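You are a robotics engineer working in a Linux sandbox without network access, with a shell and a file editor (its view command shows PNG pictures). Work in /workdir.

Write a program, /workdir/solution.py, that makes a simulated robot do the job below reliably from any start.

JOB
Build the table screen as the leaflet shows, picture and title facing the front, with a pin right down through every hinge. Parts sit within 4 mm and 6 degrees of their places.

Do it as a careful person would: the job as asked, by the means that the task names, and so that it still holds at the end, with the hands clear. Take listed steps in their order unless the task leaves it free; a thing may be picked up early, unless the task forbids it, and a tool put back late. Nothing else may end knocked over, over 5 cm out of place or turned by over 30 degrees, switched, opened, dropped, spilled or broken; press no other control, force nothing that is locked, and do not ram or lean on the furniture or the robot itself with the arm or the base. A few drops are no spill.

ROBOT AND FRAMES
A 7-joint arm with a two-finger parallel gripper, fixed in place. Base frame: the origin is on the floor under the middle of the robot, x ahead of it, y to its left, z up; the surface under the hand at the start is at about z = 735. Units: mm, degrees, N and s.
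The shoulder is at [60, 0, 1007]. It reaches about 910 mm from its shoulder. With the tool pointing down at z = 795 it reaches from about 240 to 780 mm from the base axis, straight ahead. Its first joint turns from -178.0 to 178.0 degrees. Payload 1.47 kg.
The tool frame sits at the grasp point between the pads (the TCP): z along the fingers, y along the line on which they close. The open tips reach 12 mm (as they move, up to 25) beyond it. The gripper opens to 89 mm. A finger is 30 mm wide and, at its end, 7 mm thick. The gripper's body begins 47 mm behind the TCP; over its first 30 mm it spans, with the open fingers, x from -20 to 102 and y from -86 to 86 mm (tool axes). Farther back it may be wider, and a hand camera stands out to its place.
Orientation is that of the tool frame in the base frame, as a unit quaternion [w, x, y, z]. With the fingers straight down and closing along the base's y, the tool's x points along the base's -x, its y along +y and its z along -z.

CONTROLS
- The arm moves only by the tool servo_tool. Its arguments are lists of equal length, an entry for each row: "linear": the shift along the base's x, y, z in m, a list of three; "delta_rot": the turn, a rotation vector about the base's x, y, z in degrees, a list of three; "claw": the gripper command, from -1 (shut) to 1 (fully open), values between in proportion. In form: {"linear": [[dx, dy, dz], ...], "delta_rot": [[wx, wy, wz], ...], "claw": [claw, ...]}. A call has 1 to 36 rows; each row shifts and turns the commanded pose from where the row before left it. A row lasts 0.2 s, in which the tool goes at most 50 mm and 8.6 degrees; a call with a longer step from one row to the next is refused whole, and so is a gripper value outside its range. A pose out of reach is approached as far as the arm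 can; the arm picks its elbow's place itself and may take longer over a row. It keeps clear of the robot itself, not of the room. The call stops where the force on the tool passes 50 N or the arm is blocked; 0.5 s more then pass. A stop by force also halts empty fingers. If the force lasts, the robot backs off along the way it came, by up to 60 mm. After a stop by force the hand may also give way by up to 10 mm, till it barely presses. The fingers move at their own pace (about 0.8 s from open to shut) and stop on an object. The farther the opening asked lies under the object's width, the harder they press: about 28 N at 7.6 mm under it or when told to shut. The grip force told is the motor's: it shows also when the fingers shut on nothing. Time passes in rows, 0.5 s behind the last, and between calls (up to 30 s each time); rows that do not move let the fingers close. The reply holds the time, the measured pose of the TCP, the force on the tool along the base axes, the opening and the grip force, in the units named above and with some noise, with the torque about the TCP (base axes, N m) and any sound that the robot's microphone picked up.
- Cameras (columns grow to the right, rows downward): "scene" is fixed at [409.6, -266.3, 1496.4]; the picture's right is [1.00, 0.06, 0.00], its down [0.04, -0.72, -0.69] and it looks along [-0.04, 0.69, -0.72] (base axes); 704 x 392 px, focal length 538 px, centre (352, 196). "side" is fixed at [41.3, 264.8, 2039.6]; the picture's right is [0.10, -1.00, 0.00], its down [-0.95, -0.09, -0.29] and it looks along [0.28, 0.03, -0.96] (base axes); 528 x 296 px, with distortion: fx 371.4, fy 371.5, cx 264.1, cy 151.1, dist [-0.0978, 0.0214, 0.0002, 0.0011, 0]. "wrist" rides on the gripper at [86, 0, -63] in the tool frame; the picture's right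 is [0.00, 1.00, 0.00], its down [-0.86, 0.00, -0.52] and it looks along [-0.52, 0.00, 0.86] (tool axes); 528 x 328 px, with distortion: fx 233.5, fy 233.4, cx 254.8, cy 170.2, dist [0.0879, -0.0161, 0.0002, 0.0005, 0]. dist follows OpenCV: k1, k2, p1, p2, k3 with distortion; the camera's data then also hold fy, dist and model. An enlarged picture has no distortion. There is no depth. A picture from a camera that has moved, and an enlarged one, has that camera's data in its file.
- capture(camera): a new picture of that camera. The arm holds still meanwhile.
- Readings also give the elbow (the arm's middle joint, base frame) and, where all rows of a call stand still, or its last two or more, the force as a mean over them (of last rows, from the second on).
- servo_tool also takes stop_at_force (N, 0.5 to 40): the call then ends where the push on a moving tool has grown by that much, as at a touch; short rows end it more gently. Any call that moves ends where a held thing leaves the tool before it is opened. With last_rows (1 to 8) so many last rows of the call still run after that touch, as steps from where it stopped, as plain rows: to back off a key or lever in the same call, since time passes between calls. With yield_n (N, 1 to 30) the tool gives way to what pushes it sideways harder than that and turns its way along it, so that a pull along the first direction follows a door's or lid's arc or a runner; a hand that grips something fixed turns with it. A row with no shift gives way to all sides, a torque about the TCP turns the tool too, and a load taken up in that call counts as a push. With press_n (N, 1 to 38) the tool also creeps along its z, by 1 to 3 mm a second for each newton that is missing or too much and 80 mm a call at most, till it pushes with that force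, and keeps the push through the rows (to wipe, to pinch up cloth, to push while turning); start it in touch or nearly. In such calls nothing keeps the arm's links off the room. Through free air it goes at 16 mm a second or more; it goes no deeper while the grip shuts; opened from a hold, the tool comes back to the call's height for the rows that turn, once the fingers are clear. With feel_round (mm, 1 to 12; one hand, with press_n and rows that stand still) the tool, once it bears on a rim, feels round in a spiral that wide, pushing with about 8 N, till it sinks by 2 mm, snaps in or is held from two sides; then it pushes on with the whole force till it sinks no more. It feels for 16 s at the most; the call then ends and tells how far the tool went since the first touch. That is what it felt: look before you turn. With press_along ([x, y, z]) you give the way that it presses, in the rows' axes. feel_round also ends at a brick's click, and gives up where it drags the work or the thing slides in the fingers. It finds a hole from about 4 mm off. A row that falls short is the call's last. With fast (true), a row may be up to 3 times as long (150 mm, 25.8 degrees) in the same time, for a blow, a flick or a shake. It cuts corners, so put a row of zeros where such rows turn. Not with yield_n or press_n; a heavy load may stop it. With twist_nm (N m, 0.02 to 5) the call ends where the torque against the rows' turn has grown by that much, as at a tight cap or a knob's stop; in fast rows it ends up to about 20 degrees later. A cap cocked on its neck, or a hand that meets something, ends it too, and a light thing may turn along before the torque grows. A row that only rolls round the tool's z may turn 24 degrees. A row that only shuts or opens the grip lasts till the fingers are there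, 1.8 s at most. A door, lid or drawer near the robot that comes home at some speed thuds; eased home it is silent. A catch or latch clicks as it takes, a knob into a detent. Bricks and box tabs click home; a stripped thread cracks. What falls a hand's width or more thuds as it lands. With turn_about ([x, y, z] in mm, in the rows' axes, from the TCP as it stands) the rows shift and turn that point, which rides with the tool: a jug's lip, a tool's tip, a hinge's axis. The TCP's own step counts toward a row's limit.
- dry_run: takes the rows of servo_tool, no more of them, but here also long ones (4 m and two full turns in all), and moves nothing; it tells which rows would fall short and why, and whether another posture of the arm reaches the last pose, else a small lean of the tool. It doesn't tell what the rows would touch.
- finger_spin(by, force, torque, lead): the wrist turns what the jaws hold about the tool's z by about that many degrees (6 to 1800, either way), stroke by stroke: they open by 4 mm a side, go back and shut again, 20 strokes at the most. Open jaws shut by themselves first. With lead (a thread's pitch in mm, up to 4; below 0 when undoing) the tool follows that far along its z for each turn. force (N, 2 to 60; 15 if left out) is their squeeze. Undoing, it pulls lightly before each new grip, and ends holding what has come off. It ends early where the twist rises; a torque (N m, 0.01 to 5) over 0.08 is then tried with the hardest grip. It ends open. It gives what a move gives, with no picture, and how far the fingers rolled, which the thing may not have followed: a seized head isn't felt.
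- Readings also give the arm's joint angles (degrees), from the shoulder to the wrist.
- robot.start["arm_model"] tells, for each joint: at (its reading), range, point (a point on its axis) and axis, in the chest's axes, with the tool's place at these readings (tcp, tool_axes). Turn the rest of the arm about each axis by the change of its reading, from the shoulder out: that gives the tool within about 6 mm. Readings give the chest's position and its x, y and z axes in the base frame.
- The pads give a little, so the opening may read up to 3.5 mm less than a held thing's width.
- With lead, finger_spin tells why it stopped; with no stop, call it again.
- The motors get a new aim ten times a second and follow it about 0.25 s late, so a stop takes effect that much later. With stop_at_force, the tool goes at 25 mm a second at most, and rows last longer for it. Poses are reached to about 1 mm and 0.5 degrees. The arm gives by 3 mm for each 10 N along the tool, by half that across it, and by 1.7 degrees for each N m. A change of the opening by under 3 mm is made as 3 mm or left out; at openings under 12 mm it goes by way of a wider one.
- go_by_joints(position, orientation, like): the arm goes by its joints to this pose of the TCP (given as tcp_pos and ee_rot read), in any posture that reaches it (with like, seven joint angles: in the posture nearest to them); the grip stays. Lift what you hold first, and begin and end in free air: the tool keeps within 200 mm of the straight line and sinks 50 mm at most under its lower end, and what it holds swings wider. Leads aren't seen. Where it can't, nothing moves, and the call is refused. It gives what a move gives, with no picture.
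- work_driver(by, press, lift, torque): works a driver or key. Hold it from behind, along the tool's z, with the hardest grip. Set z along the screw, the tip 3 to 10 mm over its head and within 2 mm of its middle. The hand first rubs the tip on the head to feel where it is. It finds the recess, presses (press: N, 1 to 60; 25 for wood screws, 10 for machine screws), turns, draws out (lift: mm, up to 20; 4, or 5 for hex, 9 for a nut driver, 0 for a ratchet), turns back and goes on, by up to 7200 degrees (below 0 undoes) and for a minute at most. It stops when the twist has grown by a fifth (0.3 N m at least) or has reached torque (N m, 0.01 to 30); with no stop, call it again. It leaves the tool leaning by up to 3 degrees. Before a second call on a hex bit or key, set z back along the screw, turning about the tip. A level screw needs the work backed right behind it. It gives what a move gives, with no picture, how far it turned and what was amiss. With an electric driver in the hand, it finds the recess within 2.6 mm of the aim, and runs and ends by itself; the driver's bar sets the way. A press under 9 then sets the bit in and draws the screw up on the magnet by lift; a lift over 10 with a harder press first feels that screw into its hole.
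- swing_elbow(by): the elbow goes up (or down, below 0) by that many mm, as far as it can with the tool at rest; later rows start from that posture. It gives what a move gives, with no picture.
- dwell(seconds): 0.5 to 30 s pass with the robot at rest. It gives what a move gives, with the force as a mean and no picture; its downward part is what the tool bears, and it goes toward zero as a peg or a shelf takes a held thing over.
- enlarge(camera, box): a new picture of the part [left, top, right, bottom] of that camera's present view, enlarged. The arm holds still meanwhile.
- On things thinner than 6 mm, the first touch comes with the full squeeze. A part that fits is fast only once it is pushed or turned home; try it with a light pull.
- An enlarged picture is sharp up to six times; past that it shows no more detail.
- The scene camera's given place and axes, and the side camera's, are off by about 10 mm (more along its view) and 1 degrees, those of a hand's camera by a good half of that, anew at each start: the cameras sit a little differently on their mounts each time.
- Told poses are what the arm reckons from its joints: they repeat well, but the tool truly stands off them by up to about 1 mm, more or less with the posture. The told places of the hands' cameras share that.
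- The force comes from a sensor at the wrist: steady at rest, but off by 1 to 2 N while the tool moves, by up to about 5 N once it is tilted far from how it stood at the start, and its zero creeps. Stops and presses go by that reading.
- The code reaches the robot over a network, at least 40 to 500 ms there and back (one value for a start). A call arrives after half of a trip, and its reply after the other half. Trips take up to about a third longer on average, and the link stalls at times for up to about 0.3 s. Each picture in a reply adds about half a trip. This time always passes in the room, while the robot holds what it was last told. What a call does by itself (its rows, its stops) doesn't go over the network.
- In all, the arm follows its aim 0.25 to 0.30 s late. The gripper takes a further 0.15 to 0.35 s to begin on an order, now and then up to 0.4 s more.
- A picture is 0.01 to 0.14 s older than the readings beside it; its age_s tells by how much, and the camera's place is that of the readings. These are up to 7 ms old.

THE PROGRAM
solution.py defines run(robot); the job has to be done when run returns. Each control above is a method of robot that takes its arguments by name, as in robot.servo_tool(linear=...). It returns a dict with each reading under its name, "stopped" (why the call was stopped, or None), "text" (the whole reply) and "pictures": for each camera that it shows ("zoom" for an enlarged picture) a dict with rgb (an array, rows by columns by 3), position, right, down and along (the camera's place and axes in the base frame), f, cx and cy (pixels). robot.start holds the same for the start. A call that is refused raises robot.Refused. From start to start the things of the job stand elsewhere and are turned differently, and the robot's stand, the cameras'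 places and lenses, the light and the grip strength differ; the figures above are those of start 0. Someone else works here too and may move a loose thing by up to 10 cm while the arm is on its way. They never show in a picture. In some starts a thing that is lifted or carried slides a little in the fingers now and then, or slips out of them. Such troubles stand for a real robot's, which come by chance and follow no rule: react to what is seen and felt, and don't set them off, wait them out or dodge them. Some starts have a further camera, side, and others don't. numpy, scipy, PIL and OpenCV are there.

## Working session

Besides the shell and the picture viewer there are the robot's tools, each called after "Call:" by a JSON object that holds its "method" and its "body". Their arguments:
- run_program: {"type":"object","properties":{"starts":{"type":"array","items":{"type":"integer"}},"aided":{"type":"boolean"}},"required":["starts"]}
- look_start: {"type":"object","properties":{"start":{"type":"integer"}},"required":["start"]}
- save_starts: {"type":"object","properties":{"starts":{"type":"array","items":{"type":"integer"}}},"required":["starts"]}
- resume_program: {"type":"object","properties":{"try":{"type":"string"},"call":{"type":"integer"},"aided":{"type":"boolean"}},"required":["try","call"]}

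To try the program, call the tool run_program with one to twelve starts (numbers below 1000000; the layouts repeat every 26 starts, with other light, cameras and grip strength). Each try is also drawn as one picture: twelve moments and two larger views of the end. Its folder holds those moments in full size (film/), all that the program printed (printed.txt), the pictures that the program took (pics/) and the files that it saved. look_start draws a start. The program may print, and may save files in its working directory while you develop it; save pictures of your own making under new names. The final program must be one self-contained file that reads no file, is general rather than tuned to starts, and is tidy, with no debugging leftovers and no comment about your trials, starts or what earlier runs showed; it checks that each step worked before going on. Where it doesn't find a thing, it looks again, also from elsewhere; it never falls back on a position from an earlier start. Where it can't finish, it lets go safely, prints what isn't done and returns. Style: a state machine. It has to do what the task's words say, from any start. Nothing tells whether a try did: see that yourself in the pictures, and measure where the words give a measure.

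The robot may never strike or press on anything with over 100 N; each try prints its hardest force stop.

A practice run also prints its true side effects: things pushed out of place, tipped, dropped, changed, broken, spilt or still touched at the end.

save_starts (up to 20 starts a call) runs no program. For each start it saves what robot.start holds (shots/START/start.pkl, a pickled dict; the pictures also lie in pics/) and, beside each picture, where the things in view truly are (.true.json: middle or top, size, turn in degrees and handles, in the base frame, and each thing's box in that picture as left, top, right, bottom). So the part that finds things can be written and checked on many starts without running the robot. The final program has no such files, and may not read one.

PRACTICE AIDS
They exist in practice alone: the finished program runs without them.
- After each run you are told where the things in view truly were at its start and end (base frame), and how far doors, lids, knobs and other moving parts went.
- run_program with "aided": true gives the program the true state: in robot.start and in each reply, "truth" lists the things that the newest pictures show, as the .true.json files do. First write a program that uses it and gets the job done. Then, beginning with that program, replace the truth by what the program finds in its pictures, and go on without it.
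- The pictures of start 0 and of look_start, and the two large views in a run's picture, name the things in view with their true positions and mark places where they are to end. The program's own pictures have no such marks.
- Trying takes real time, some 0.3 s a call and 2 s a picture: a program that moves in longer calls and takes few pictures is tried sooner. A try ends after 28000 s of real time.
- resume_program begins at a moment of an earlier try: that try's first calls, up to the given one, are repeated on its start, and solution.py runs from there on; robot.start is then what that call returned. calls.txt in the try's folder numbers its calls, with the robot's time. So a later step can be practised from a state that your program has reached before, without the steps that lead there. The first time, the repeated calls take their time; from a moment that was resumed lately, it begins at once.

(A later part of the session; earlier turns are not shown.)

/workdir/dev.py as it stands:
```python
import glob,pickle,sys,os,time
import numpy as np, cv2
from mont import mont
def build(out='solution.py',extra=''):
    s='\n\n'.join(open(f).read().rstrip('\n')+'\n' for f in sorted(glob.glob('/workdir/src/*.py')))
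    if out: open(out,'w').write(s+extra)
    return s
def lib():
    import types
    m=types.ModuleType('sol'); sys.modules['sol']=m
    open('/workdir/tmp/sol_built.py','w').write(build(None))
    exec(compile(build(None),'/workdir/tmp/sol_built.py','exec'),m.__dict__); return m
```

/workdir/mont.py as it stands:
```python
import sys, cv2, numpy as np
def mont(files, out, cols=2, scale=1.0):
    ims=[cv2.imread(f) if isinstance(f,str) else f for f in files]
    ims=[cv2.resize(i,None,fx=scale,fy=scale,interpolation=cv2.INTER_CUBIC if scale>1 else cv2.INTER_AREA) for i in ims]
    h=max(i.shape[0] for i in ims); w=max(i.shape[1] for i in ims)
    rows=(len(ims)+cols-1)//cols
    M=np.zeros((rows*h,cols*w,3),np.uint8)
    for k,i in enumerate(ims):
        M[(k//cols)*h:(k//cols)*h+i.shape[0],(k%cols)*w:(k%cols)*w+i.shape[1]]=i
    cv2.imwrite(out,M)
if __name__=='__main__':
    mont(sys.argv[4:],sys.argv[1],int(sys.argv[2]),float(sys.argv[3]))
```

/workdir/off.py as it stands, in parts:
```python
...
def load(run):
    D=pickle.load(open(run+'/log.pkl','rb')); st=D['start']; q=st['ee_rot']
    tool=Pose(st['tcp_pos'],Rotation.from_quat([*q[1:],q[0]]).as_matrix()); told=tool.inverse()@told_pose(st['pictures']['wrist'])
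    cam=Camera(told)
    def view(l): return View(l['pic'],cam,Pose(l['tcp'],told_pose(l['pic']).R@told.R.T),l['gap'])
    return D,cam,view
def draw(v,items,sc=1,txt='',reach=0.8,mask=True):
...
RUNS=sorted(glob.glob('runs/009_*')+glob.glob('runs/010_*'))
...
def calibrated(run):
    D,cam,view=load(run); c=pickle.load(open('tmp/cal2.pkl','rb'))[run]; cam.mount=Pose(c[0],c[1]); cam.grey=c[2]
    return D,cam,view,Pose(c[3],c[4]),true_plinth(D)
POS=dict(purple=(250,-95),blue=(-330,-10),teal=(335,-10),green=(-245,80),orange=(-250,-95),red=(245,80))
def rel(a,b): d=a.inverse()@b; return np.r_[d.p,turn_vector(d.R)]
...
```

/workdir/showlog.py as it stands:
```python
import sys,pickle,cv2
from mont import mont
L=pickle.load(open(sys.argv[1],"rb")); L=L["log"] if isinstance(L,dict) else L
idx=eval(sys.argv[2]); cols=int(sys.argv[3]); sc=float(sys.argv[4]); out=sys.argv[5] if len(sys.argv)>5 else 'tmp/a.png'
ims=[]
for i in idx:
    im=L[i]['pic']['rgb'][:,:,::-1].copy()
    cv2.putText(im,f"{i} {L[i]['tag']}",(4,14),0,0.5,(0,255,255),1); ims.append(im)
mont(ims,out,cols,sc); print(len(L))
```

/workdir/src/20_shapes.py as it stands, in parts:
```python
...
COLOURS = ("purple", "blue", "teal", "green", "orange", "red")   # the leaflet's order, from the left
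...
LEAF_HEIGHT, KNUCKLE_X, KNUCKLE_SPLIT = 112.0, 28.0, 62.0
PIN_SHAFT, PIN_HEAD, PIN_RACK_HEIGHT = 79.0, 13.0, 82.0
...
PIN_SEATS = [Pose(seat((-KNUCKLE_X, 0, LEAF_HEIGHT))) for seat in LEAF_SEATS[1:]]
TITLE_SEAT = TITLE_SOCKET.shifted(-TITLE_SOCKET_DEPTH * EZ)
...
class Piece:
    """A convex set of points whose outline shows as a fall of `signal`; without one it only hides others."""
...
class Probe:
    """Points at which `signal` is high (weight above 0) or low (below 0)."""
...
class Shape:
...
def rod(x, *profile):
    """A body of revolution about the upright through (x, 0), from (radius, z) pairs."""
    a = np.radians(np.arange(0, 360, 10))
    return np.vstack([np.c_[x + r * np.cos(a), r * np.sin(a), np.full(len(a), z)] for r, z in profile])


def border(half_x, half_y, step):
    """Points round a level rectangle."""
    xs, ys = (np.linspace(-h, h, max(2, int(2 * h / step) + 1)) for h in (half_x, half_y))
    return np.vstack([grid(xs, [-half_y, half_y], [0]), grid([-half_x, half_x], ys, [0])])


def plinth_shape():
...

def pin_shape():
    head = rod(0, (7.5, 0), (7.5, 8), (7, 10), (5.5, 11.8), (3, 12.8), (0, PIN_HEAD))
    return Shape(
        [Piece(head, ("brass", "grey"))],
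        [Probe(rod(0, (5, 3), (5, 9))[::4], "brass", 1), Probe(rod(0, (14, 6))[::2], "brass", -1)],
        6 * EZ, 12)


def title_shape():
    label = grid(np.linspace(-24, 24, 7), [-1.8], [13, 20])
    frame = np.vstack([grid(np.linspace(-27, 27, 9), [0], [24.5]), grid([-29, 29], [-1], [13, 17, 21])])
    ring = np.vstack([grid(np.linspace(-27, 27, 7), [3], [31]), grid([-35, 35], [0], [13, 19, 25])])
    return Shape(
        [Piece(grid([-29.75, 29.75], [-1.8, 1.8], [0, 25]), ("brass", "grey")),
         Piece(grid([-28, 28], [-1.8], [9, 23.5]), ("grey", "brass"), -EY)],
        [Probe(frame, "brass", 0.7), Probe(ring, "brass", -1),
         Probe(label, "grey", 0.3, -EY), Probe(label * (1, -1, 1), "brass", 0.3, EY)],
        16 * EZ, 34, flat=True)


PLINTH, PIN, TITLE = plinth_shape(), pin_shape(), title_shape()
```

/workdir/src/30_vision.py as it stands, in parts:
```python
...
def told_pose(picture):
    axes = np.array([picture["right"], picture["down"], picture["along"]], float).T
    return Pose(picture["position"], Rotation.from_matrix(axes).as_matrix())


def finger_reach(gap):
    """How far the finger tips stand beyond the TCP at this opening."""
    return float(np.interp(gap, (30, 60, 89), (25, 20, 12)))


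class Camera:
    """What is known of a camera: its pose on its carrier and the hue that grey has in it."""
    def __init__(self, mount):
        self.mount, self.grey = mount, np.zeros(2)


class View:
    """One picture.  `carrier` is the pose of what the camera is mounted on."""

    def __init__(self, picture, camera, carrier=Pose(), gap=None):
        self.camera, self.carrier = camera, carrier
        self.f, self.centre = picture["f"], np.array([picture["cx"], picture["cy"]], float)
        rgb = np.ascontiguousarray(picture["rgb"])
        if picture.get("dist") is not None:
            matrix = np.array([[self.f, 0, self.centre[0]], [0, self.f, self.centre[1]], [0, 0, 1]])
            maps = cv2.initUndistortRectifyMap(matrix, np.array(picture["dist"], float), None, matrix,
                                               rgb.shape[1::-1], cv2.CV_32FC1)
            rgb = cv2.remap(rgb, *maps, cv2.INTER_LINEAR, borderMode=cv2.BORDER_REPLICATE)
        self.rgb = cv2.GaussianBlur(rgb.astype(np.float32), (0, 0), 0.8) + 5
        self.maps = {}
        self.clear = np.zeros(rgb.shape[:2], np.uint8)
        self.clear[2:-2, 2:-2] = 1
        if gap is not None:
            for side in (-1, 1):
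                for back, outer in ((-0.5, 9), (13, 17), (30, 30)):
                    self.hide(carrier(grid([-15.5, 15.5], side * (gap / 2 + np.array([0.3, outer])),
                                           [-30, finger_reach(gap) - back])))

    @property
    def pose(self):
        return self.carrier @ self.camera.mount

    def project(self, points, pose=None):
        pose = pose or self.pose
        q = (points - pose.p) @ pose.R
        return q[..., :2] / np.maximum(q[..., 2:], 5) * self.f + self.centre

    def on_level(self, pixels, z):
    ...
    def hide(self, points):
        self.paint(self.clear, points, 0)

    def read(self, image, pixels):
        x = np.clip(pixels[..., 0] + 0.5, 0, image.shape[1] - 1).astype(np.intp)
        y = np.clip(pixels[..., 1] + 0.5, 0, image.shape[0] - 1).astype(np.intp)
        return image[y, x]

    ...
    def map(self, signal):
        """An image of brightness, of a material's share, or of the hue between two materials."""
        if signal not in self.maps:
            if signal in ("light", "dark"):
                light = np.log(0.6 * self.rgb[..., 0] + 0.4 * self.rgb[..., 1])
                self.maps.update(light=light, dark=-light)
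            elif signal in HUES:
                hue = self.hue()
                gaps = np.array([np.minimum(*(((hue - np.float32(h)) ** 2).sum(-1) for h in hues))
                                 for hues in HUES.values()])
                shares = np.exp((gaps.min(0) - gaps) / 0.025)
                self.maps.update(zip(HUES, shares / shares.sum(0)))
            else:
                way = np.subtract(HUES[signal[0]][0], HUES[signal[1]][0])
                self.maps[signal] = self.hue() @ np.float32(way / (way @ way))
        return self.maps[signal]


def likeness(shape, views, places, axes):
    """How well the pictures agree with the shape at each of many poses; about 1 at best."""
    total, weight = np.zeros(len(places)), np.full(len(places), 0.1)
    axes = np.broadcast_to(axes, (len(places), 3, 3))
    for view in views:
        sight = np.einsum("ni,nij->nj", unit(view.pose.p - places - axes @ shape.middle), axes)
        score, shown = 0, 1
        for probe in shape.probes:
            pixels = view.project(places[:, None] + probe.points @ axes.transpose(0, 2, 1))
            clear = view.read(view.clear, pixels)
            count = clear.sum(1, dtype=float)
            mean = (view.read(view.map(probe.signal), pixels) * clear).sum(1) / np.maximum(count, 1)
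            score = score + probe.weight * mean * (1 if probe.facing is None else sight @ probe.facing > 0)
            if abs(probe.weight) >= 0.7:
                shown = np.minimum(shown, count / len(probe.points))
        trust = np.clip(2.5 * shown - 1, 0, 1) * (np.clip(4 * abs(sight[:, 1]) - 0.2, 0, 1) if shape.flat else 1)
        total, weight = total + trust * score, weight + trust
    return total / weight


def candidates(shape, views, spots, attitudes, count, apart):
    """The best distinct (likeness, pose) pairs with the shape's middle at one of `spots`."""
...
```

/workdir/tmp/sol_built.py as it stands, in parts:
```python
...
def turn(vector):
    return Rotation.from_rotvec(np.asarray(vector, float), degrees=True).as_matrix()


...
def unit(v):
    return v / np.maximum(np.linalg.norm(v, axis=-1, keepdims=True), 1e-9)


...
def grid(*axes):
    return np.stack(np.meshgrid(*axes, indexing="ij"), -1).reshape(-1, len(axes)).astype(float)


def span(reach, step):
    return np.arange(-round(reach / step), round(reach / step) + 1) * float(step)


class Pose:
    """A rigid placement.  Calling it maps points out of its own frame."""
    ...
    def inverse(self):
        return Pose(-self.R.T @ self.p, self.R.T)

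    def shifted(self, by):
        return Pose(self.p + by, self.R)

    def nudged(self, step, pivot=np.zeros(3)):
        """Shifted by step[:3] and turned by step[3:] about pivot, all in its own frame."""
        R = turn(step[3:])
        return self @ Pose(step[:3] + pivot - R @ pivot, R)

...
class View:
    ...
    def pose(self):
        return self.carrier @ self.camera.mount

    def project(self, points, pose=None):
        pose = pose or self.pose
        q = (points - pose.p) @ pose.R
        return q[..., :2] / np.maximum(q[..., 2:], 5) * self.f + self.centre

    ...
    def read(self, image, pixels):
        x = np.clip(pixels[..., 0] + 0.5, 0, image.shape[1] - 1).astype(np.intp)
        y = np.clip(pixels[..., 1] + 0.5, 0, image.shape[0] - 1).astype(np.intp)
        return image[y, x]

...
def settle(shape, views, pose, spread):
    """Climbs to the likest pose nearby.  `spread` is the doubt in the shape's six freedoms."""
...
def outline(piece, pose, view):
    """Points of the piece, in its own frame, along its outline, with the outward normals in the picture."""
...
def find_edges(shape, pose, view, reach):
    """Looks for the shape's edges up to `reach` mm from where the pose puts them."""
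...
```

View /workdir/tmp/a.png

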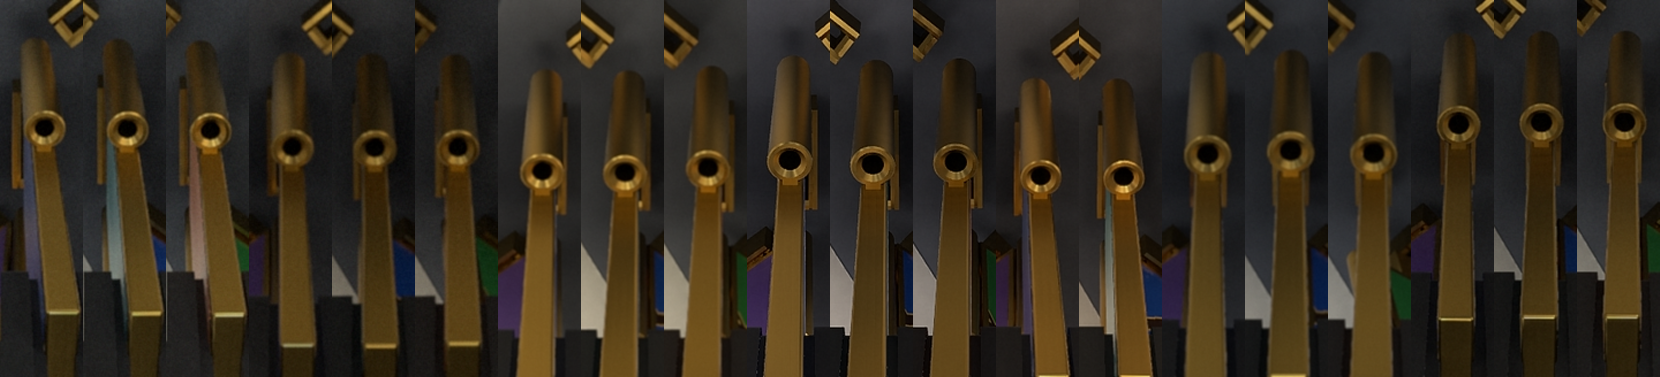

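```bash
cd /workdir; python3 - <<'EOF'
s=open('src/20_shapes.py').read()
s=s.replace('''def pin_shape():''','''def held_leaf_shape(colour):
    """What tells the place of a leaf that is seen edge on from its right: its lower end, bore and upper corner."""
    glint = grid([22.2, 22.9], [-2, 2], [0])
    glint[:, 2] = LEAF_HEIGHT - 0.7 * (glint[:, 0] - 22.2)
    pieces = [Piece(glint, "light", unit(EX + EZ))]
    if colour == COLOURS[-1]:
        pieces += [Piece(grid([20, 22.9], [-2.5, 2.5], [13, 20]), ("brass", "grey")),
                   Piece(grid([0, 22.9], [-2.6, 2.6], [19, 100]), None)]
    else:
        pieces += [Piece(rod(KNUCKLE_X, (3.9, 13), (3.9, 16)), ("brass", "grey")),
                   Piece(rod(KNUCKLE_X, (4, 18), (4, KNUCKLE_SPLIT)), None),
                   Piece(rod(KNUCKLE_X, (2.1, KNUCKLE_SPLIT - 1.1)), "dark", EZ)]
    return Shape(pieces, [], 62 * EZ, 62)


def pin_shape():''')
open('src/20_shapes.py','w').write(s)
EOF
cat > t3.py <<'EOF'
from off import *
ims=[]; R={}
for run in RUNS:
    if run[-1] not in '1276': continue
    D,cam,view,pl,tp=calibrated(run)
    for l in D['log']:
        t=l['tag'].split()
        if t[0] in POS and t[1] in('hover',) and t[0]!='red':
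            sh=held_leaf_shape(t[0]); v=view(l); i=COLOURS.index(t[0])
            nom=v.carrier@Pose((0,0,115),np.diag([1,-1,-1.])); t0=time.time()
            res=[fit(sh,[v],nom.nudged(np.array([0,0,dz,0,0,0])),(3,.7,4,.3,2,.4),(2.5,1.2,0.6),100*EZ) for dz in (0,-3,-6,-9,-12,-15)]
            q,p=max(res,key=lambda r:r[0]); e=rel(nom,p)
            tr=[x for x in l['truth'] if x['name'].startswith(t[0])]
            te=p.inverse()(tr[0]['centre'])-[(4.5,0,0,0,0,-4.5)[i],0,56] if tr else np.zeros(3)
            R.setdefault(t[1],[]).append(np.r_[q,e,te]); items=[(sh,p)]
            print(run[-6:],l['tag'][:5],np.array([r[0] for r in res]),e,te,round(time.time()-t0,2))
            if t[0] in('green','teal'): u=int(v.project(p([28,0,62]))[0]*2); ims.append(draw(view(l),items,2,'')[:,u-80:u+80])
np.set_printoptions(precision=2)
for k,r in R.items(): print(k,np.median(r,0),'\n   ',1.48*np.median(abs(r-np.median(r,0)),0))
mont(ims,'tmp/a.png',8)
EOF
python3 t3.py
```

```text
start1 purpl [1.  1.  1.  1.  0.4 0.2] [ 0.5 -0.5  0.6 -0.2  0.3 -0.1] [-0.7  0.7 -0.6] 0.11
start1 blue  [1.  1.  1.  1.  0.7 0.3] [ 1.  -0.9 -1.5 -0.4 -0.8 -0.1] [0.7 0.3 1.2] 0.1
start1 teal  [1.  1.  1.  1.  0.5 0.2] [ 1.  -0.7  0.2 -0.3 -0.3 -0.1] [ 0.1  0.5 -0.5] 0.1
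start1 green [1.  1.  1.  0.7 0.1 0.1] [-0.  -0.9 -0.3 -0.4 -0.2 -0.1] [-0.3  1.  -0. ] 0.11
start1 orang [1.  1.  1.  0.9 0.3 0.1] [ 0.5 -0.7  0.3 -0.3 -0.1 -0.1] [-0.3  0.8 -0.3] 0.1
start2 purpl [1.  1.  1.  0.4 0.4 0.3] [ 0.7 -0.2  1.8 -0.2  0.1 -0. ] [-0.2 -0.2 -1.9] 0.1
start2 blue  [1.  0.9 0.9 0.3 0.2 0.1] [ 0.3 -0.3  0.6 -0.2 -0.1 -0.1] [-0.3 -0.7 -0.4] 0.12
start2 teal  [1.  1.  1.  0.4 0.2 0.2] [ 0.2 -0.2  2.  -0.2  0.4 -0.1] [-0.2 -0.5 -1.7] 0.11
start2 green [0.9 0.8 0.8 0.3 0.2 0.2] [ 0.1 -0.3  0.3 -0.2 -0.3 -0. ] [ 0.4 -0.1 -0.6] 0.12
start2 orang [1.  1.  0.7 0.3 0.1 0.2] [-0.2 -0.2  1.6 -0.1  0.6 -0. ] [-0.4 -0.7 -1.5] 0.1
start6 purpl [1.  0.8 0.8 0.3 0.2 0.4] [ 0.4 -0.8  1.1 -0.2  0.5 -0.1] [-0.6  0.6 -1.2] 0.1
start6 blue  [0.9 0.8 0.8 0.8 0.3 0.3] [-0.2 -0.7 -0.7 -0.1 -0.  -0.1] [-0.3  0.3  1.5] 0.1
start6 teal  [1.  1.  1.  0.7 0.3 0.3] [ 0.7 -0.9  1.5 -0.2  0.7 -0.1] [-0.7  0.6 -0.8] 0.1
start6 green [0.6 0.8 0.8 0.8 0.8 0.8] [ -0.   -2.2 -10.3  -0.9   0.2  -0.2] [-1.3  0.8 -0.7] 0.13
start6 orang [0.8 0.8 0.8 0.3 0.1 0.1] [-0.6 -0.8 -1.6 -0.2  0.  -0.1] [ 0.2 -0.   2.1] 0.09
start7 purpl [0.8 0.8 0.8 0.4 0.4 0.4] [-0.  -1.1  0.7 -0.2  0.2 -0.1] [-0.1  1.  -0.9] 0.13
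start7 blue  [0.8 0.8 0.8 0.7 0.2 0.2] [-0.3 -1.  -0.2 -0.1 -0.  -0.1] [-0.5  0.5  0.3] 0.11
start7 teal  [0.8 0.8 0.8 0.6 0.4 0.2] [ 0.4 -1.1  0.9 -0.3  0.1 -0.1] [-0.1  0.5 -0.3] 0.13
start7 green [0.8 0.8 0.8 0.8 0.1 0.2] [-0.1 -1.  -0.7 -0.1 -0.3 -0.1] [0.2 0.9 1.1] 0.11
start7 orang [0.9 0.8 0.8 0.8 0.4 0.2] [ 0.3 -1.  -0.1 -0.1 -0.2 -0.1] [-0.2  0.7  0.3] 0.12
hover [ 0.96  0.24 -0.8   0.28 -0.2   0.   -0.09 -0.25  0.5  -0.4 ] 
    [0.05 0.43 0.26 1.06 0.09 0.36 0.03 0.29 0.46 0.89]
```

View /workdir/tmp/a.png

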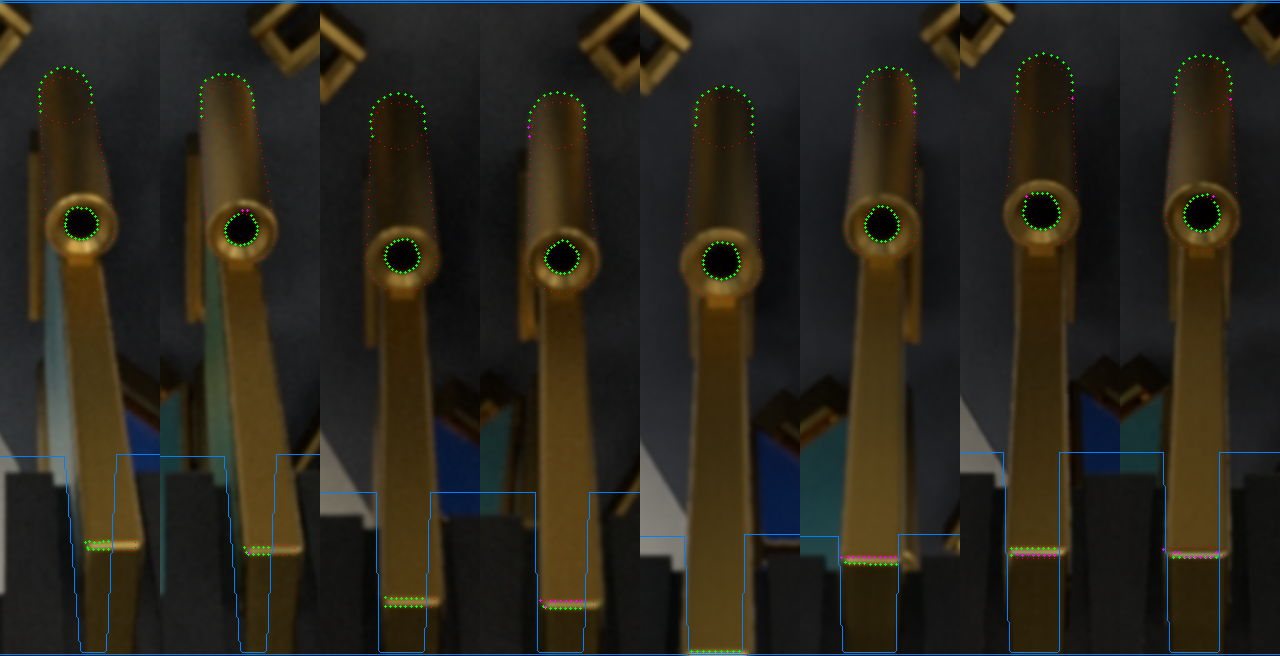

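```bash
cd /workdir; python3 - <<'EOF'
s=open('src/20_shapes.py').read()
s=s.replace('''    glint = grid([22.2, 22.9], [-2, 2], [0])
    glint[:, 2] = LEAF_HEIGHT - 0.7 * (glint[:, 0] - 22.2)
''','''    glint = np.vstack([grid([22.1], [-2, 2], [LEAF_HEIGHT + 0.1]), grid([23], [-2, 2], [LEAF_HEIGHT - 0.6])])
''')
open('src/20_shapes.py','w').write(s)
EOF
cat > t5.py <<'EOF'
from off import *
ims=[]; R={}
for run in RUNS:
    D,cam,view,pl,tp=calibrated(run); j=-1; k=0
    for l in D['log']:
        tag=l['tag']
        if tag=='pin': j+=1
        if tag in('pin','pin placed','title','title placed'):
            v=view(l); sh=PIN if tag[0]=='p' else TITLE
            true={'pin':lambda:tp@Pose((12-38*j,-173,52)),'pin placed':lambda:tp@PIN_SEATS[j],'title':lambda:tp@Pose((125,-165,-30)),'title placed':lambda:tp@TITLE_SEAT}[tag]()
            s,p=settle(sh,[v],true.shifted([2,-2,0]),(4,4,0,0,0,0 if sh is PIN else 6))
            q,p=fit(sh,[v],p,(2,2,.2,.01,.01,.01) if sh is PIN else (2,2,.2,2,.1,2))
            R.setdefault(tag,[]).append(np.r_[s,q,rel(true,p)])
            if run[-1] in '24' and (j==1 or tag[0]=='t'):
                c=v.project(p(sh.middle)).astype(int); im=draw(v,[(sh,p)],1.5,tag); x0=int(np.clip(c[0]*1.5-200,0,392)); y0=int(np.clip(c[1]*1.5-150,0,192)); ims.append(im[y0:y0+300,x0:x0+400])
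np.set_printoptions(precision=2)
for k,r in R.items(): print(k,np.median(r,0),'\n   ',1.48*np.median(abs(r-np.median(r,0)),0))
mont(ims,'tmp/a.png',4)
ims=[]
for run in RUNS:
    D,cam,view,pl,tp=calibrated(run)
    for l in [l for l in D['log'] if l['tag']=='pin hover'][:5:2]:
        v=view(l); u=int(v.project(v.carrier([0,0,60]))[0]); ims.append(l['pic']['rgb'][:,u-40:u+40,::-1])
mont(ims,'tmp/b.png',len(ims),1.1)
EOF
python3 t5.py
```

```text
pin [ 0.86  0.6  -0.25 -0.21  0.03  0.    0.   -0.  ] 
    [0.01 0.05 0.33 0.3  0.05 0.   0.   0.  ]
pin placed [ 0.85  0.73 -0.12 -0.08  0.    0.    0.   -0.  ] 
    [0.04 0.07 0.49 0.37 0.05 0.   0.   0.  ]
title [ 0.79  0.73 -0.41  1.8   0.12  4.09 -0.01 -0.41] 
    [0.08 0.03 0.22 1.11 0.12 2.31 0.01 0.11]
title placed [ 0.87  0.75 -0.4  -1.44 -0.07 -4.84  0.02 -0.43] 
    [0.01 0.03 0.19 0.89 0.06 3.37 0.02 0.34]
```

View /workdir/tmp/a.png

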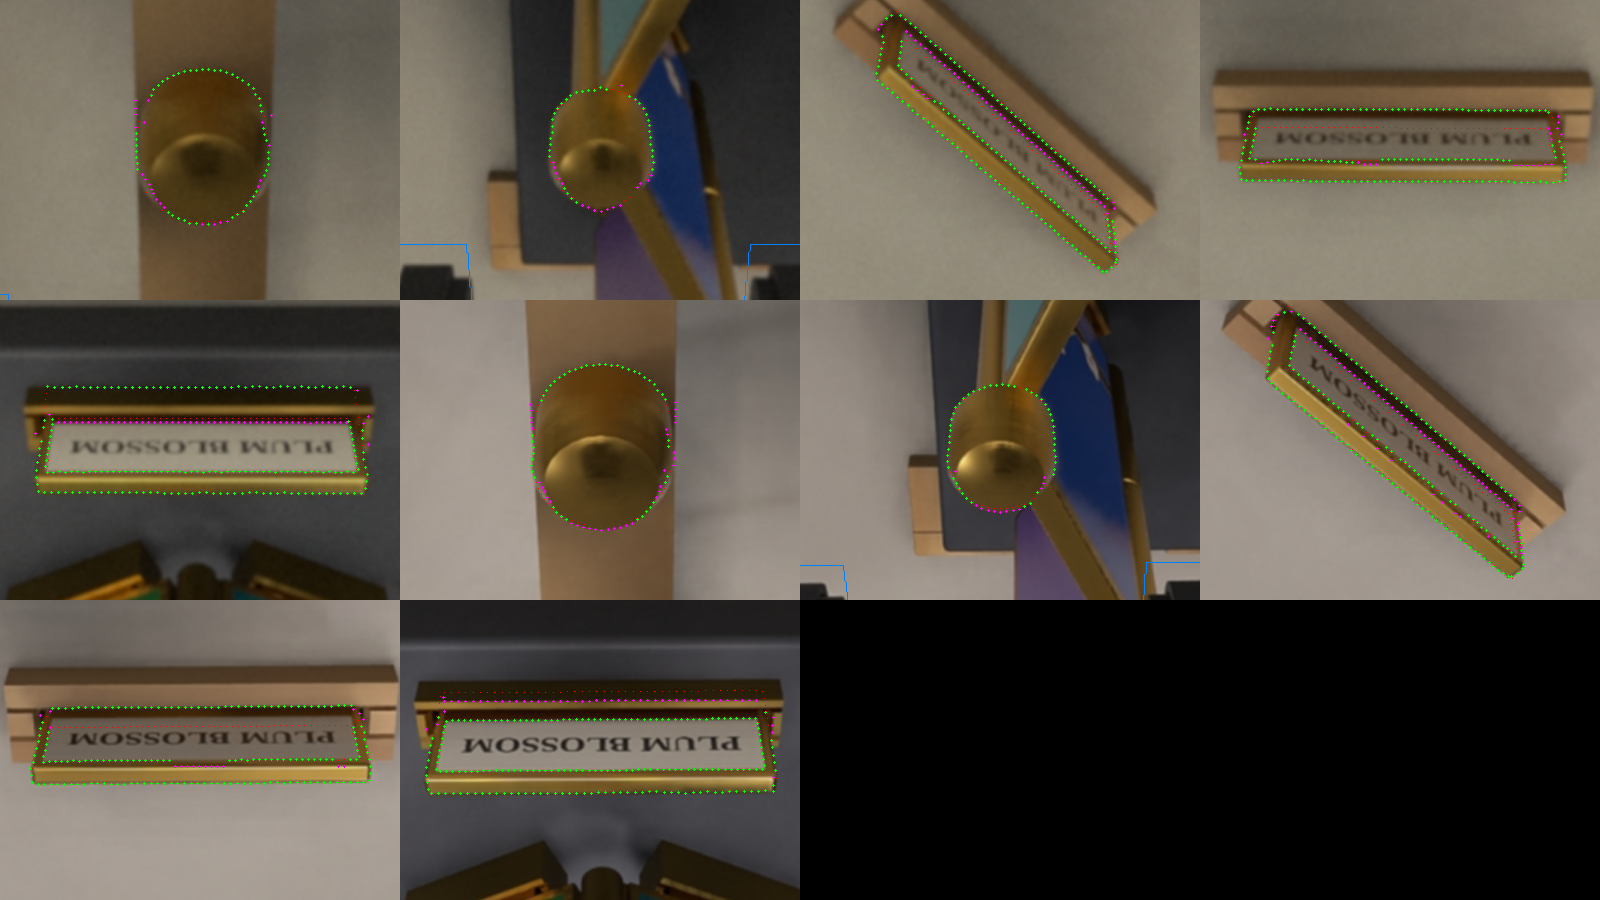

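View /workdir/tmp/b.png

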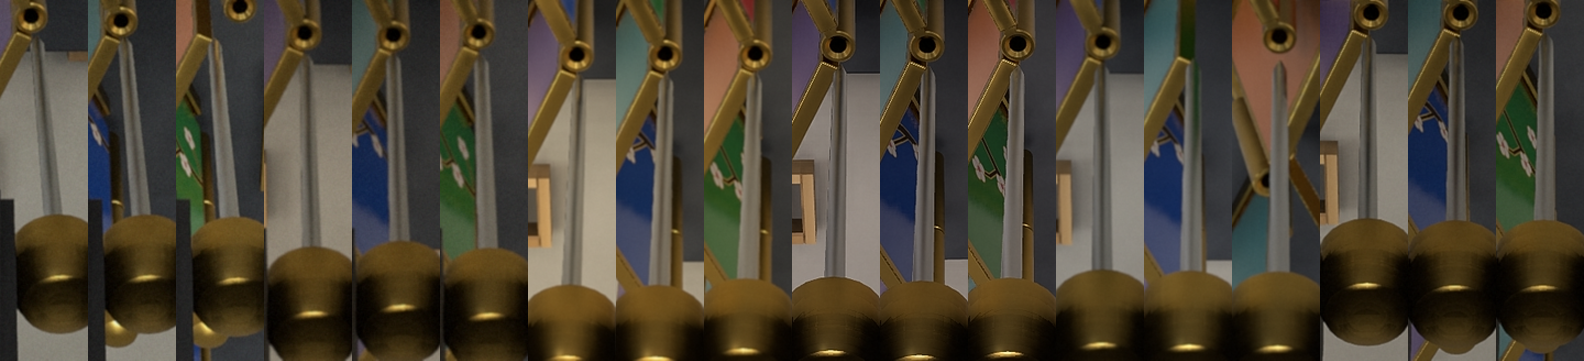

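```bash
cd /workdir; cat > dims2.py <<'EOF'
from off import *
np.set_printoptions(precision=2)
def mkt(d):
    w,t,h,lw,lb,lt=d
    return Shape([Piece(grid([-w,w],[-t,t],[9,h]),('brass','grey')),Piece(grid([-w-1,w+1],[-3,3],[0,9]),None),Piece(grid([-lw,lw],[-t],[lb,lt]),('grey','brass'),-EY)],[],EZ,1)
def mkp(d):
    r,z1,r2,z2,h=d
    return Shape([Piece(rod(0,(r,0),(r,z1),(r2,z2),(3,h-0.4),(0,h)),('brass','grey'))],[],EZ,1)
def resid(sh,pose,v,E):
    return np.concatenate([((v.project(pose(pc.points))@n.T).max(0)-(px*n).sum(1)) for pc,(px,n) in zip(sh.pieces,E) if len(px)])
for mk,d,tags,sp in((mkt,np.array([29.75,1.8,25,28,11,23.5]),('title','title placed'),(1,.5,.2,.1,.1,1)),(mkp,np.array([7.5,9,6,11.5,13.]),('pin','pin placed'),(.5,.5,.2,.01,.01,.01))):
    O=[]
    for run in RUNS:
        D,cam,view,pl,tp=calibrated(run); j=-1
        for l in D['log']:
            tag=l['tag']; j+=tag=='pin'
            if tag in tags: O.append([view(l),{'pin':lambda:tp@Pose((12-38*j,-173,52)),'pin placed':lambda:tp@PIN_SEATS[j],'title':lambda:tp@Pose((125,-165,-30)),'title placed':lambda:tp@TITLE_SEAT}[tag](),tag])
    n=len(d)
    for it in range(4):
        H=np.zeros((n,n)); g=np.zeros(n); Q=[]; EE={}
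        for v,p0,tag in O:
            sh=mk(d); q,p=fit(sh,[v],p0,sp,(1.5,1,.6)); Q.append(q); EE.setdefault(tag,[]).append(rel(p0,p))
            e=find_edges(sh,p,v,.8); E=[]
            for pc in sh.pieces:
                pts=outline(pc,p,v)[0]; m=(np.abs(e.points[:,None]-pts[None]).sum(-1)<1e-9).any(1); E.append((e.pixels[m],e.normals[m]))
            r=resid(sh,p,v,E); J=np.array([(resid(mk(d+0.05*u),p,v,E)-r)/0.05 for u in np.eye(n)]+[(resid(sh,p.nudged(0.05*u),v,E)-r)/0.05 for u in np.eye(6)]).T
            w=1/(1+(r/1.5)**2); A=J.T@(J*w[:,None]); b=J.T@(w*r); P=np.diag(100/np.array(sp)**2); A[n:,n:]+=P; b[n:]+=P@rel(p0,p)
            K=A[:n,n:]@np.linalg.inv(A[n:,n:]); H+=A[:n,:n]-K@A[n:,:n]; g+=b[:n]-K@b[n:]
        d=d-np.linalg.solve(H+np.eye(n)*100,g); print(np.mean(Q).round(2),d,{k:np.median(e,0)[:3] for k,e in EE.items()})
EOF
python3 dims2.py; python3 showlog.py runs/010_start4/log.pkl "[70,71,72,73,74]" 3 1 tmp/a.png
```

```text
0.7 [29.67  1.97 24.66 28.02  9.87 23.56] {'title': array([-0.21, -0.22,  0.08]), 'title placed': array([-0.38,  0.04, -0.  ])}
0.71 [29.68  1.98 24.6  28.02  8.96 23.54] {'title': array([-0.2 , -0.24,  0.15]), 'title placed': array([-0.38, -0.03,  0.1 ])}
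0.97 [29.69  1.94 24.66 28.03  8.67 23.46] {'title': array([-0.18, -0.27,  0.18]), 'title placed': array([-0.39, -0.1 ,  0.15])}
0.98 [29.69  1.91 24.71 28.03  8.6  23.4 ] {'title': array([-0.21, -0.25,  0.17]), 'title placed': array([-0.39, -0.07,  0.13])}
0.68 [ 7.4   8.98  6.37 11.58 13.  ] {'pin': array([-0.22, -0.23,  0.1 ]), 'pin placed': array([-0.09, -0.01,  0.03])}
0.74 [ 7.37  8.42  6.24 11.8  13.  ] {'pin': array([-0.15, -0.23, -0.11]), 'pin placed': array([0.09, 0.01, 0.03])}
0.78 [ 7.36  8.13  6.06 12.07 13.  ] {'pin': array([-0.11, -0.22, -0.12]), 'pin placed': array([0.13, 0.02, 0.04])}
0.81 [ 7.35  7.94  5.94 12.26 13.  ] {'pin': array([-0.1 , -0.24, -0.08]), 'pin placed': array([0.15, 0.03, 0.06])}
77
```

View /workdir/tmp/a.png

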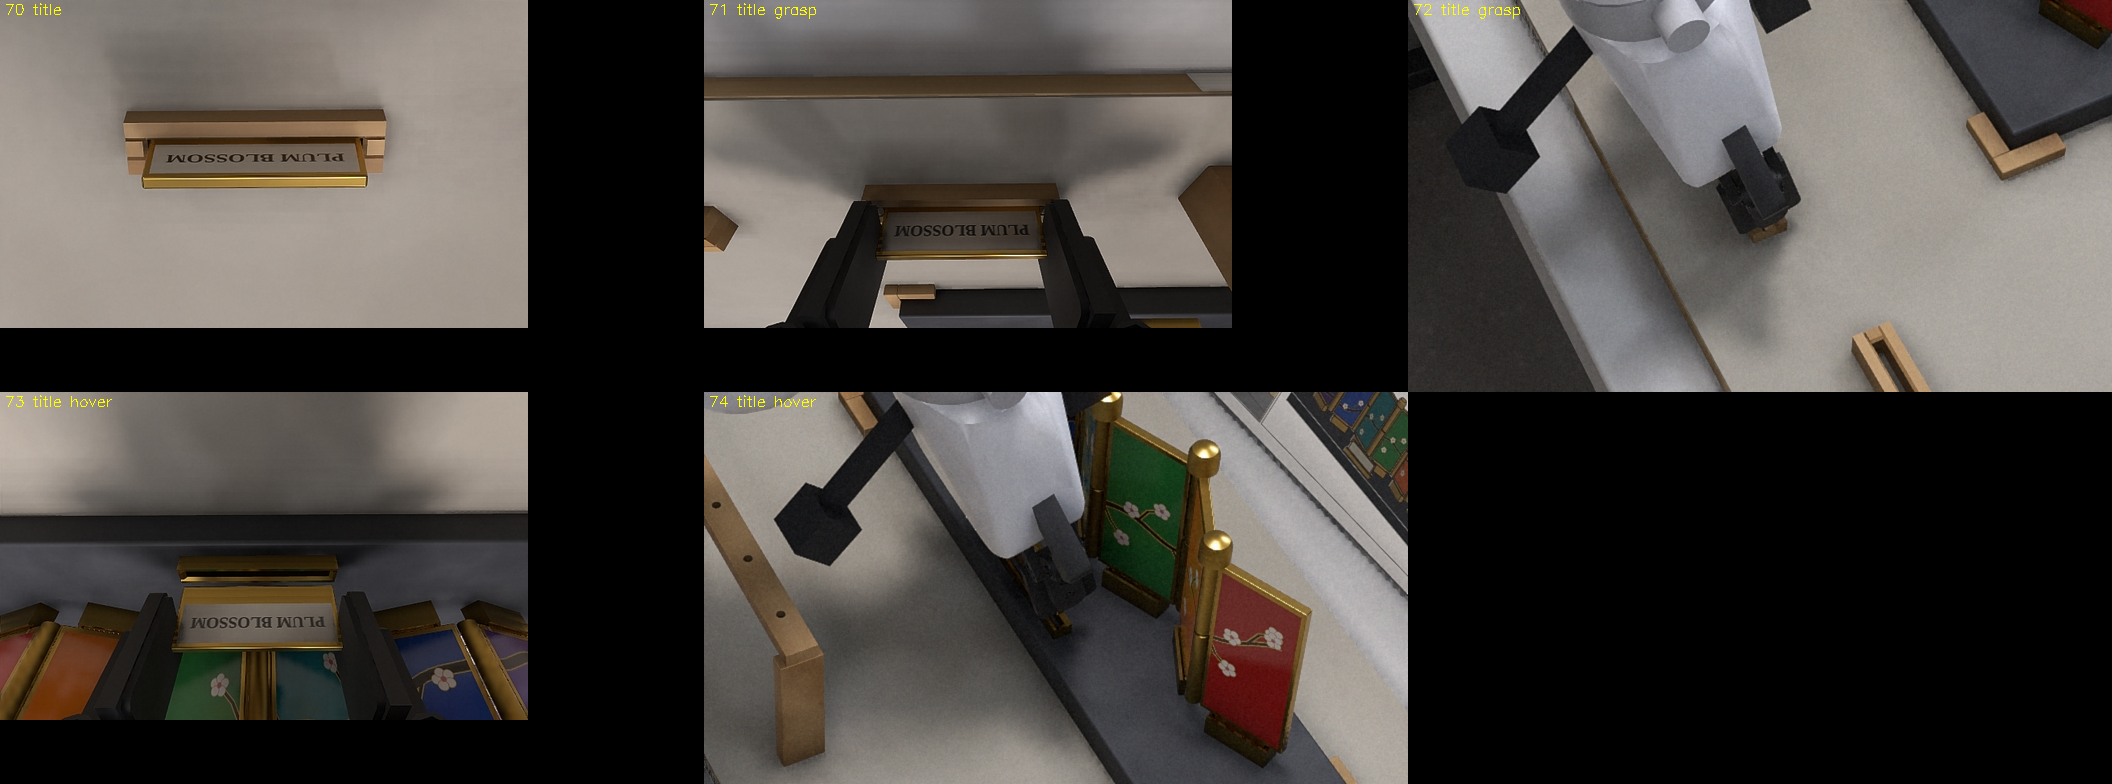

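```bash
cd /workdir; python3 - <<'EOF'
s=open('src/20_shapes.py').read()
s=s.replace("rod(0, (7.5, 0), (7.5, 8), (7, 10), (5.5, 11.8), (3, 12.8), (0, PIN_HEAD))","rod(0, (7.4, 0), (7.4, 8), (6.9, 10.6), (5.9, 12.3), (3, PIN_HEAD))")
s=s.replace('''        [Piece(grid([-29.75, 29.75], [-1.8, 1.8], [0, 25]), ("brass", "grey")),
         Piece(grid([-28, 28], [-1.8], [9, 23.5]), ("grey", "brass"), -EY)],''','''        [Piece(grid([-29.7, 29.7], [-1.9, 1.9], [9, 24.8]), ("brass", "grey")),
         Piece(grid([-31, 31], [-3, 3], [0, 9]), None),
         Piece(grid([-28, 28], [-1.9], [8.5, 23.5]), ("grey", "brass"), -EY)],''')
s=s.replace('''PLINTH, PIN, TITLE = plinth_shape(), pin_shape(), title_shape()''','''PLINTH, PIN, TITLE = plinth_shape(), pin_shape(), title_shape()
SLAB = Shape([], [Probe(border(190, 66, 40), "light", 1), Probe(border(152, 30, 40), "light", -1)], np.zeros(3), 180)''')
open('src/20_shapes.py','w').write(s)
s=open('src/30_vision.py').read()
s=s.replace("def __init__(self, picture, camera, carrier=Pose(), gap=None):","def __init__(self, picture, camera, carrier=Pose()):")
a=s.index("        if gap is not None:"); b=s.index("    @property\n    def pose")
s=s[:a]+"\n"+s[b:]
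s=s.replace('''    def read(self, image''','''    def hide_shape(self, shape, pose):
        for piece in shape.pieces:
            if piece.facing is None:
                self.hide(pose(piece.points))

    def hide_fingers(self, gap):
        for side in (-1, 1):
            for back, outer in ((-0.5, 9), (13, 17), (30, 30)):
                self.hide(self.carrier(grid([-15.5, 15.5], side * (gap / 2 + np.array([0.3, outer])),
                                            [-30, finger_reach(gap) - back])))

    def read(self, image''')
open('src/30_vision.py','w').write(s)
s=open('off.py').read()
s=s.replace("def view(l): return View(l['pic'],cam,Pose(l['tcp'],told_pose(l['pic']).R@told.R.T),l['gap'])","def view(l):\n        v=View(l['pic'],cam,Pose(l['tcp'],told_pose(l['pic']).R@told.R.T)); v.hide_fingers(l['gap']); return v")
open('off.py','w').write(s)
EOF
cat > t6.py <<'EOF'
from off import *
import json
for k in range(16):
    st=pickle.load(open(f'shots/{k}/start.pkl','rb')); T=None
    for f in glob.glob(f'shots/{k}/pics/*.true.json')+glob.glob(f'shots/{k}/*.true.json'):
        J=json.load(open(f)); J=J if isinstance(J,list) else J.get('things',J)
        for t in J:
            if t['name'].startswith('slate'): T=np.array(t['centre'])
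    out=[]; t0=time.time()
    spots=grid(span(800,12),span(800,12),[765]); r=np.hypot(*spots[:,:2].T); spots=spots[(r>250)&(r<800)]
    for name,p in st['pictures'].items():
        v=View(p,Camera(told_pose(p)))
        px=v.project(spots); light=v.read(v.map('light'),px); sp=spots[(v.read(v.clear,px)>0)&(light<np.percentile(v.map('light'),80)-0.4)]
        c=candidates(SLAB,[v],sp,[turn(a*EZ) for a in np.arange(0,180,7.5)],2,100)
        out.append(name[:2]+str([(round(float(s),2),int(np.linalg.norm(q.p[:2]-T[:2])) if T is not None else -1) for s,q in c]))
    print(k,*out,round(time.time()-t0,1))
EOF
python3 t6.py
```

```text
0 sc[(1.15, 44), (0.77, 354)] wr[(0.89, 22), (0.85, 478)] si[(0.59, 453), (0.55, 532)] 0.4
1 sc[(0.89, -1), (0.88, -1)] wr[(1.04, -1), (1.01, -1)] si[(0.58, -1), (0.42, -1)] 0.4
2 sc[(1.0, 12), (0.87, 344)] wr[(1.49, 225), (1.08, 309)] si[(0.91, 341), (0.68, 12)] 0.4
3 sc[(1.01, 21), (0.95, 317)] wr[(0.87, 12), (0.71, 104)] si[(0.79, 1056), (0.7, 1068)] 0.5
4 sc[(0.88, -1), (0.82, -1)] wr[(1.05, -1), (0.99, -1)] si[(0.64, -1), (0.57, -1)] 0.7
5 sc[(1.14, 11), (0.79, 311)] wr[(1.04, 21), (1.03, 408)] si[(0.57, 414), (0.56, 7)] 0.3
6 sc[(1.05, 22), (0.84, 329)] wr[(0.63, 21), (0.49, 551)] si[(0.58, 68), (0.56, 1048)] 0.6
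7 sc[(1.17, 44), (0.87, 343)] wr[(1.04, 22), (0.67, 545)] si[(0.58, 351), (0.56, 417)] 0.4
8 sc[(0.87, 32), (0.64, 542)] wr[(0.9, 22), (0.68, 401)] si[(0.63, 493), (0.49, 466)] 0.3
9 sc[(0.87, 33), (0.68, 703)] wr[(1.04, 59), (0.87, 156)] si[(0.8, 22), (0.55, 406)] 0.3
10 sc[(1.09, 26), (0.98, 1249)] wr[(1.01, 22), (0.59, 144)] si[(0.63, 33), (0.53, 357)] 0.5
11 sc[(0.9, -1), (0.74, -1)] wr[(0.71, -1), (0.71, -1)] si[(0.85, -1), (0.57, -1)] 0.2
12 sc[(0.88, 51), (0.71, 617)] wr[(1.15, 435), (1.01, 22)] si[(0.84, 1213), (0.66, 8)] 0.5
13 sc[(0.73, 39), (0.72, 772)] wr[(0.86, 24), (0.8, 475)] si[(0.69, 505), (0.57, 861)] 0.4
14 sc[(0.84, 793), (0.83, 979)] wr[(1.04, 78), (0.88, 47)] si[(0.68, 12), (0.6, 333)] 0.5
15 sc[(0.98, 24), (0.78, 129)] wr[(0.93, 22), (0.53, 94)] si[(0.61, 391), (0.55, 416)] 0.3
```

```bash
cd /workdir; python3 - <<'EOF'
s=open('src/20_shapes.py').read()
s=s.replace('''SLAB = Shape([], [Probe(border(190, 66, 40), "light", 1), Probe(border(152, 30, 40), "light", -1)], np.zeros(3), 180)''','''SLAB = Shape([], [Probe(border(158, 33, 25), "shade", 1), Probe(grid(span(175, 25), [-62, 62], [0]), "shade", -1),
                  Probe(grid([-188, 188], span(40, 20), [0]), "shade", -0.5)], np.zeros(3), 180)''')
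open('src/20_shapes.py','w').write(s)
s=open('src/30_vision.py').read()
s=s.replace('''            if signal in ("light", "dark"):''','''            if signal in ("light", "dark", "shade"):''')
s=s.replace("self.maps.update(light=light, dark=-light)","below = np.percentile(light, 75) - light\n                self.maps.update(light=light, dark=-light, shade=np.clip(below / 0.3 - 1.2, 0, 1))")
open('src/30_vision.py','w').write(s)
s=open('t6.py').read()
s=s.replace("            if t['name'].startswith('slate'): T=np.array(t['centre'])","            if t['name'].startswith('title'): T=np.array(t['centre'])+turn(-45*EZ)@[-125,165,0]\n            if t['name'].startswith('blue'): T=np.array(t['centre'])+turn(-45*EZ)@[330,65,0]")
s=s.replace("(light<np.percentile(v.map('light'),80)-0.4)","(v.read(v.map('shade'),px)>0.3)")
open('t6.py','w').write(s)
EOF
python3 t6.py; python3 mont.py tmp/a.png 3 0.75 shots/1/pics/*.png shots/4/pics/*.png shots/11/pics/*.png shots/14/pics/*.png
```

```text
0 sc[(0.85, 22), (0.36, 154)] wr[(0.91, 8), (0.41, 109)] si[(0.4, 323), (0.37, 111)] 0.3
1 sc[(0.89, 27), (0.52, 984)] wr[(0.81, 33), (0.45, 503)] si[(0.83, 16), (0.44, 111)] 0.4
2 sc[(0.67, 4), (0.41, 305)] wr[(0.81, 21), (0.44, 201)] si[(0.9, 10), (0.5, 350)] 0.5
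3 sc[(0.91, 23), (0.42, 93)] wr[(0.81, 12), (0.42, 100)] si[(0.79, 11), (0.64, 1046)] 0.5
4 sc[(0.88, 20), (0.44, 119)] wr[(0.77, 11), (0.43, 119)] si[(0.79, 21), (0.5, 1273)] 0.7
5 sc[(0.85, 6), (0.43, 136)] wr[(0.91, 9), (0.4, 112)] si[(0.79, 19), (0.36, 94)] 0.3
6 sc[(0.89, 21), (0.47, 85)] wr[(0.85, 12), (0.44, 102)] si[(0.76, 9), (0.5, 119)] 0.6
7 sc[(0.85, 20), (0.44, 313)] wr[(0.87, 21), (0.41, 94)] si[(0.46, 148), (0.44, 31)] 0.4
8 sc[(0.87, 8), (0.43, 93)] wr[(0.9, 11), (0.45, 111)] si[(0.42, 16), (0.37, 127)] 0.3
9 sc[(0.89, 9), (0.44, 119)] wr[(0.85, 21), (0.49, 322)] si[(0.91, 9), (0.42, 119)] 0.3
10 sc[(0.91, 14), (0.59, 1249)] wr[(0.79, 13), (0.47, 117)] si[(0.85, 22), (0.4, 95)] 0.6
11 sc[(0.88, 31), (0.43, 85)] wr[(0.52, 396), (0.48, 43)] si[(0.89, 7), (0.41, 321)] 0.3
12 sc[(0.9, 41), (0.49, 63)] wr[(0.83, 4), (0.39, 102)] si[(0.89, 15), (0.52, 1190)] 0.7
13 sc[(0.91, 20), (0.48, 91)] wr[(0.89, 23), (0.42, 94)] si[(0.45, 113), (0.44, 867)] 0.6
14 sc[(0.89, 31), (0.49, 130)] wr[(0.79, 12), (0.54, 323)] si[(0.86, 12), (0.42, 102)] 0.5
15 sc[(0.89, 17), (0.42, 265)] wr[(0.91, 6), (0.44, 109)] si[(0.46, 428), (0.35, 238)] 0.3
```

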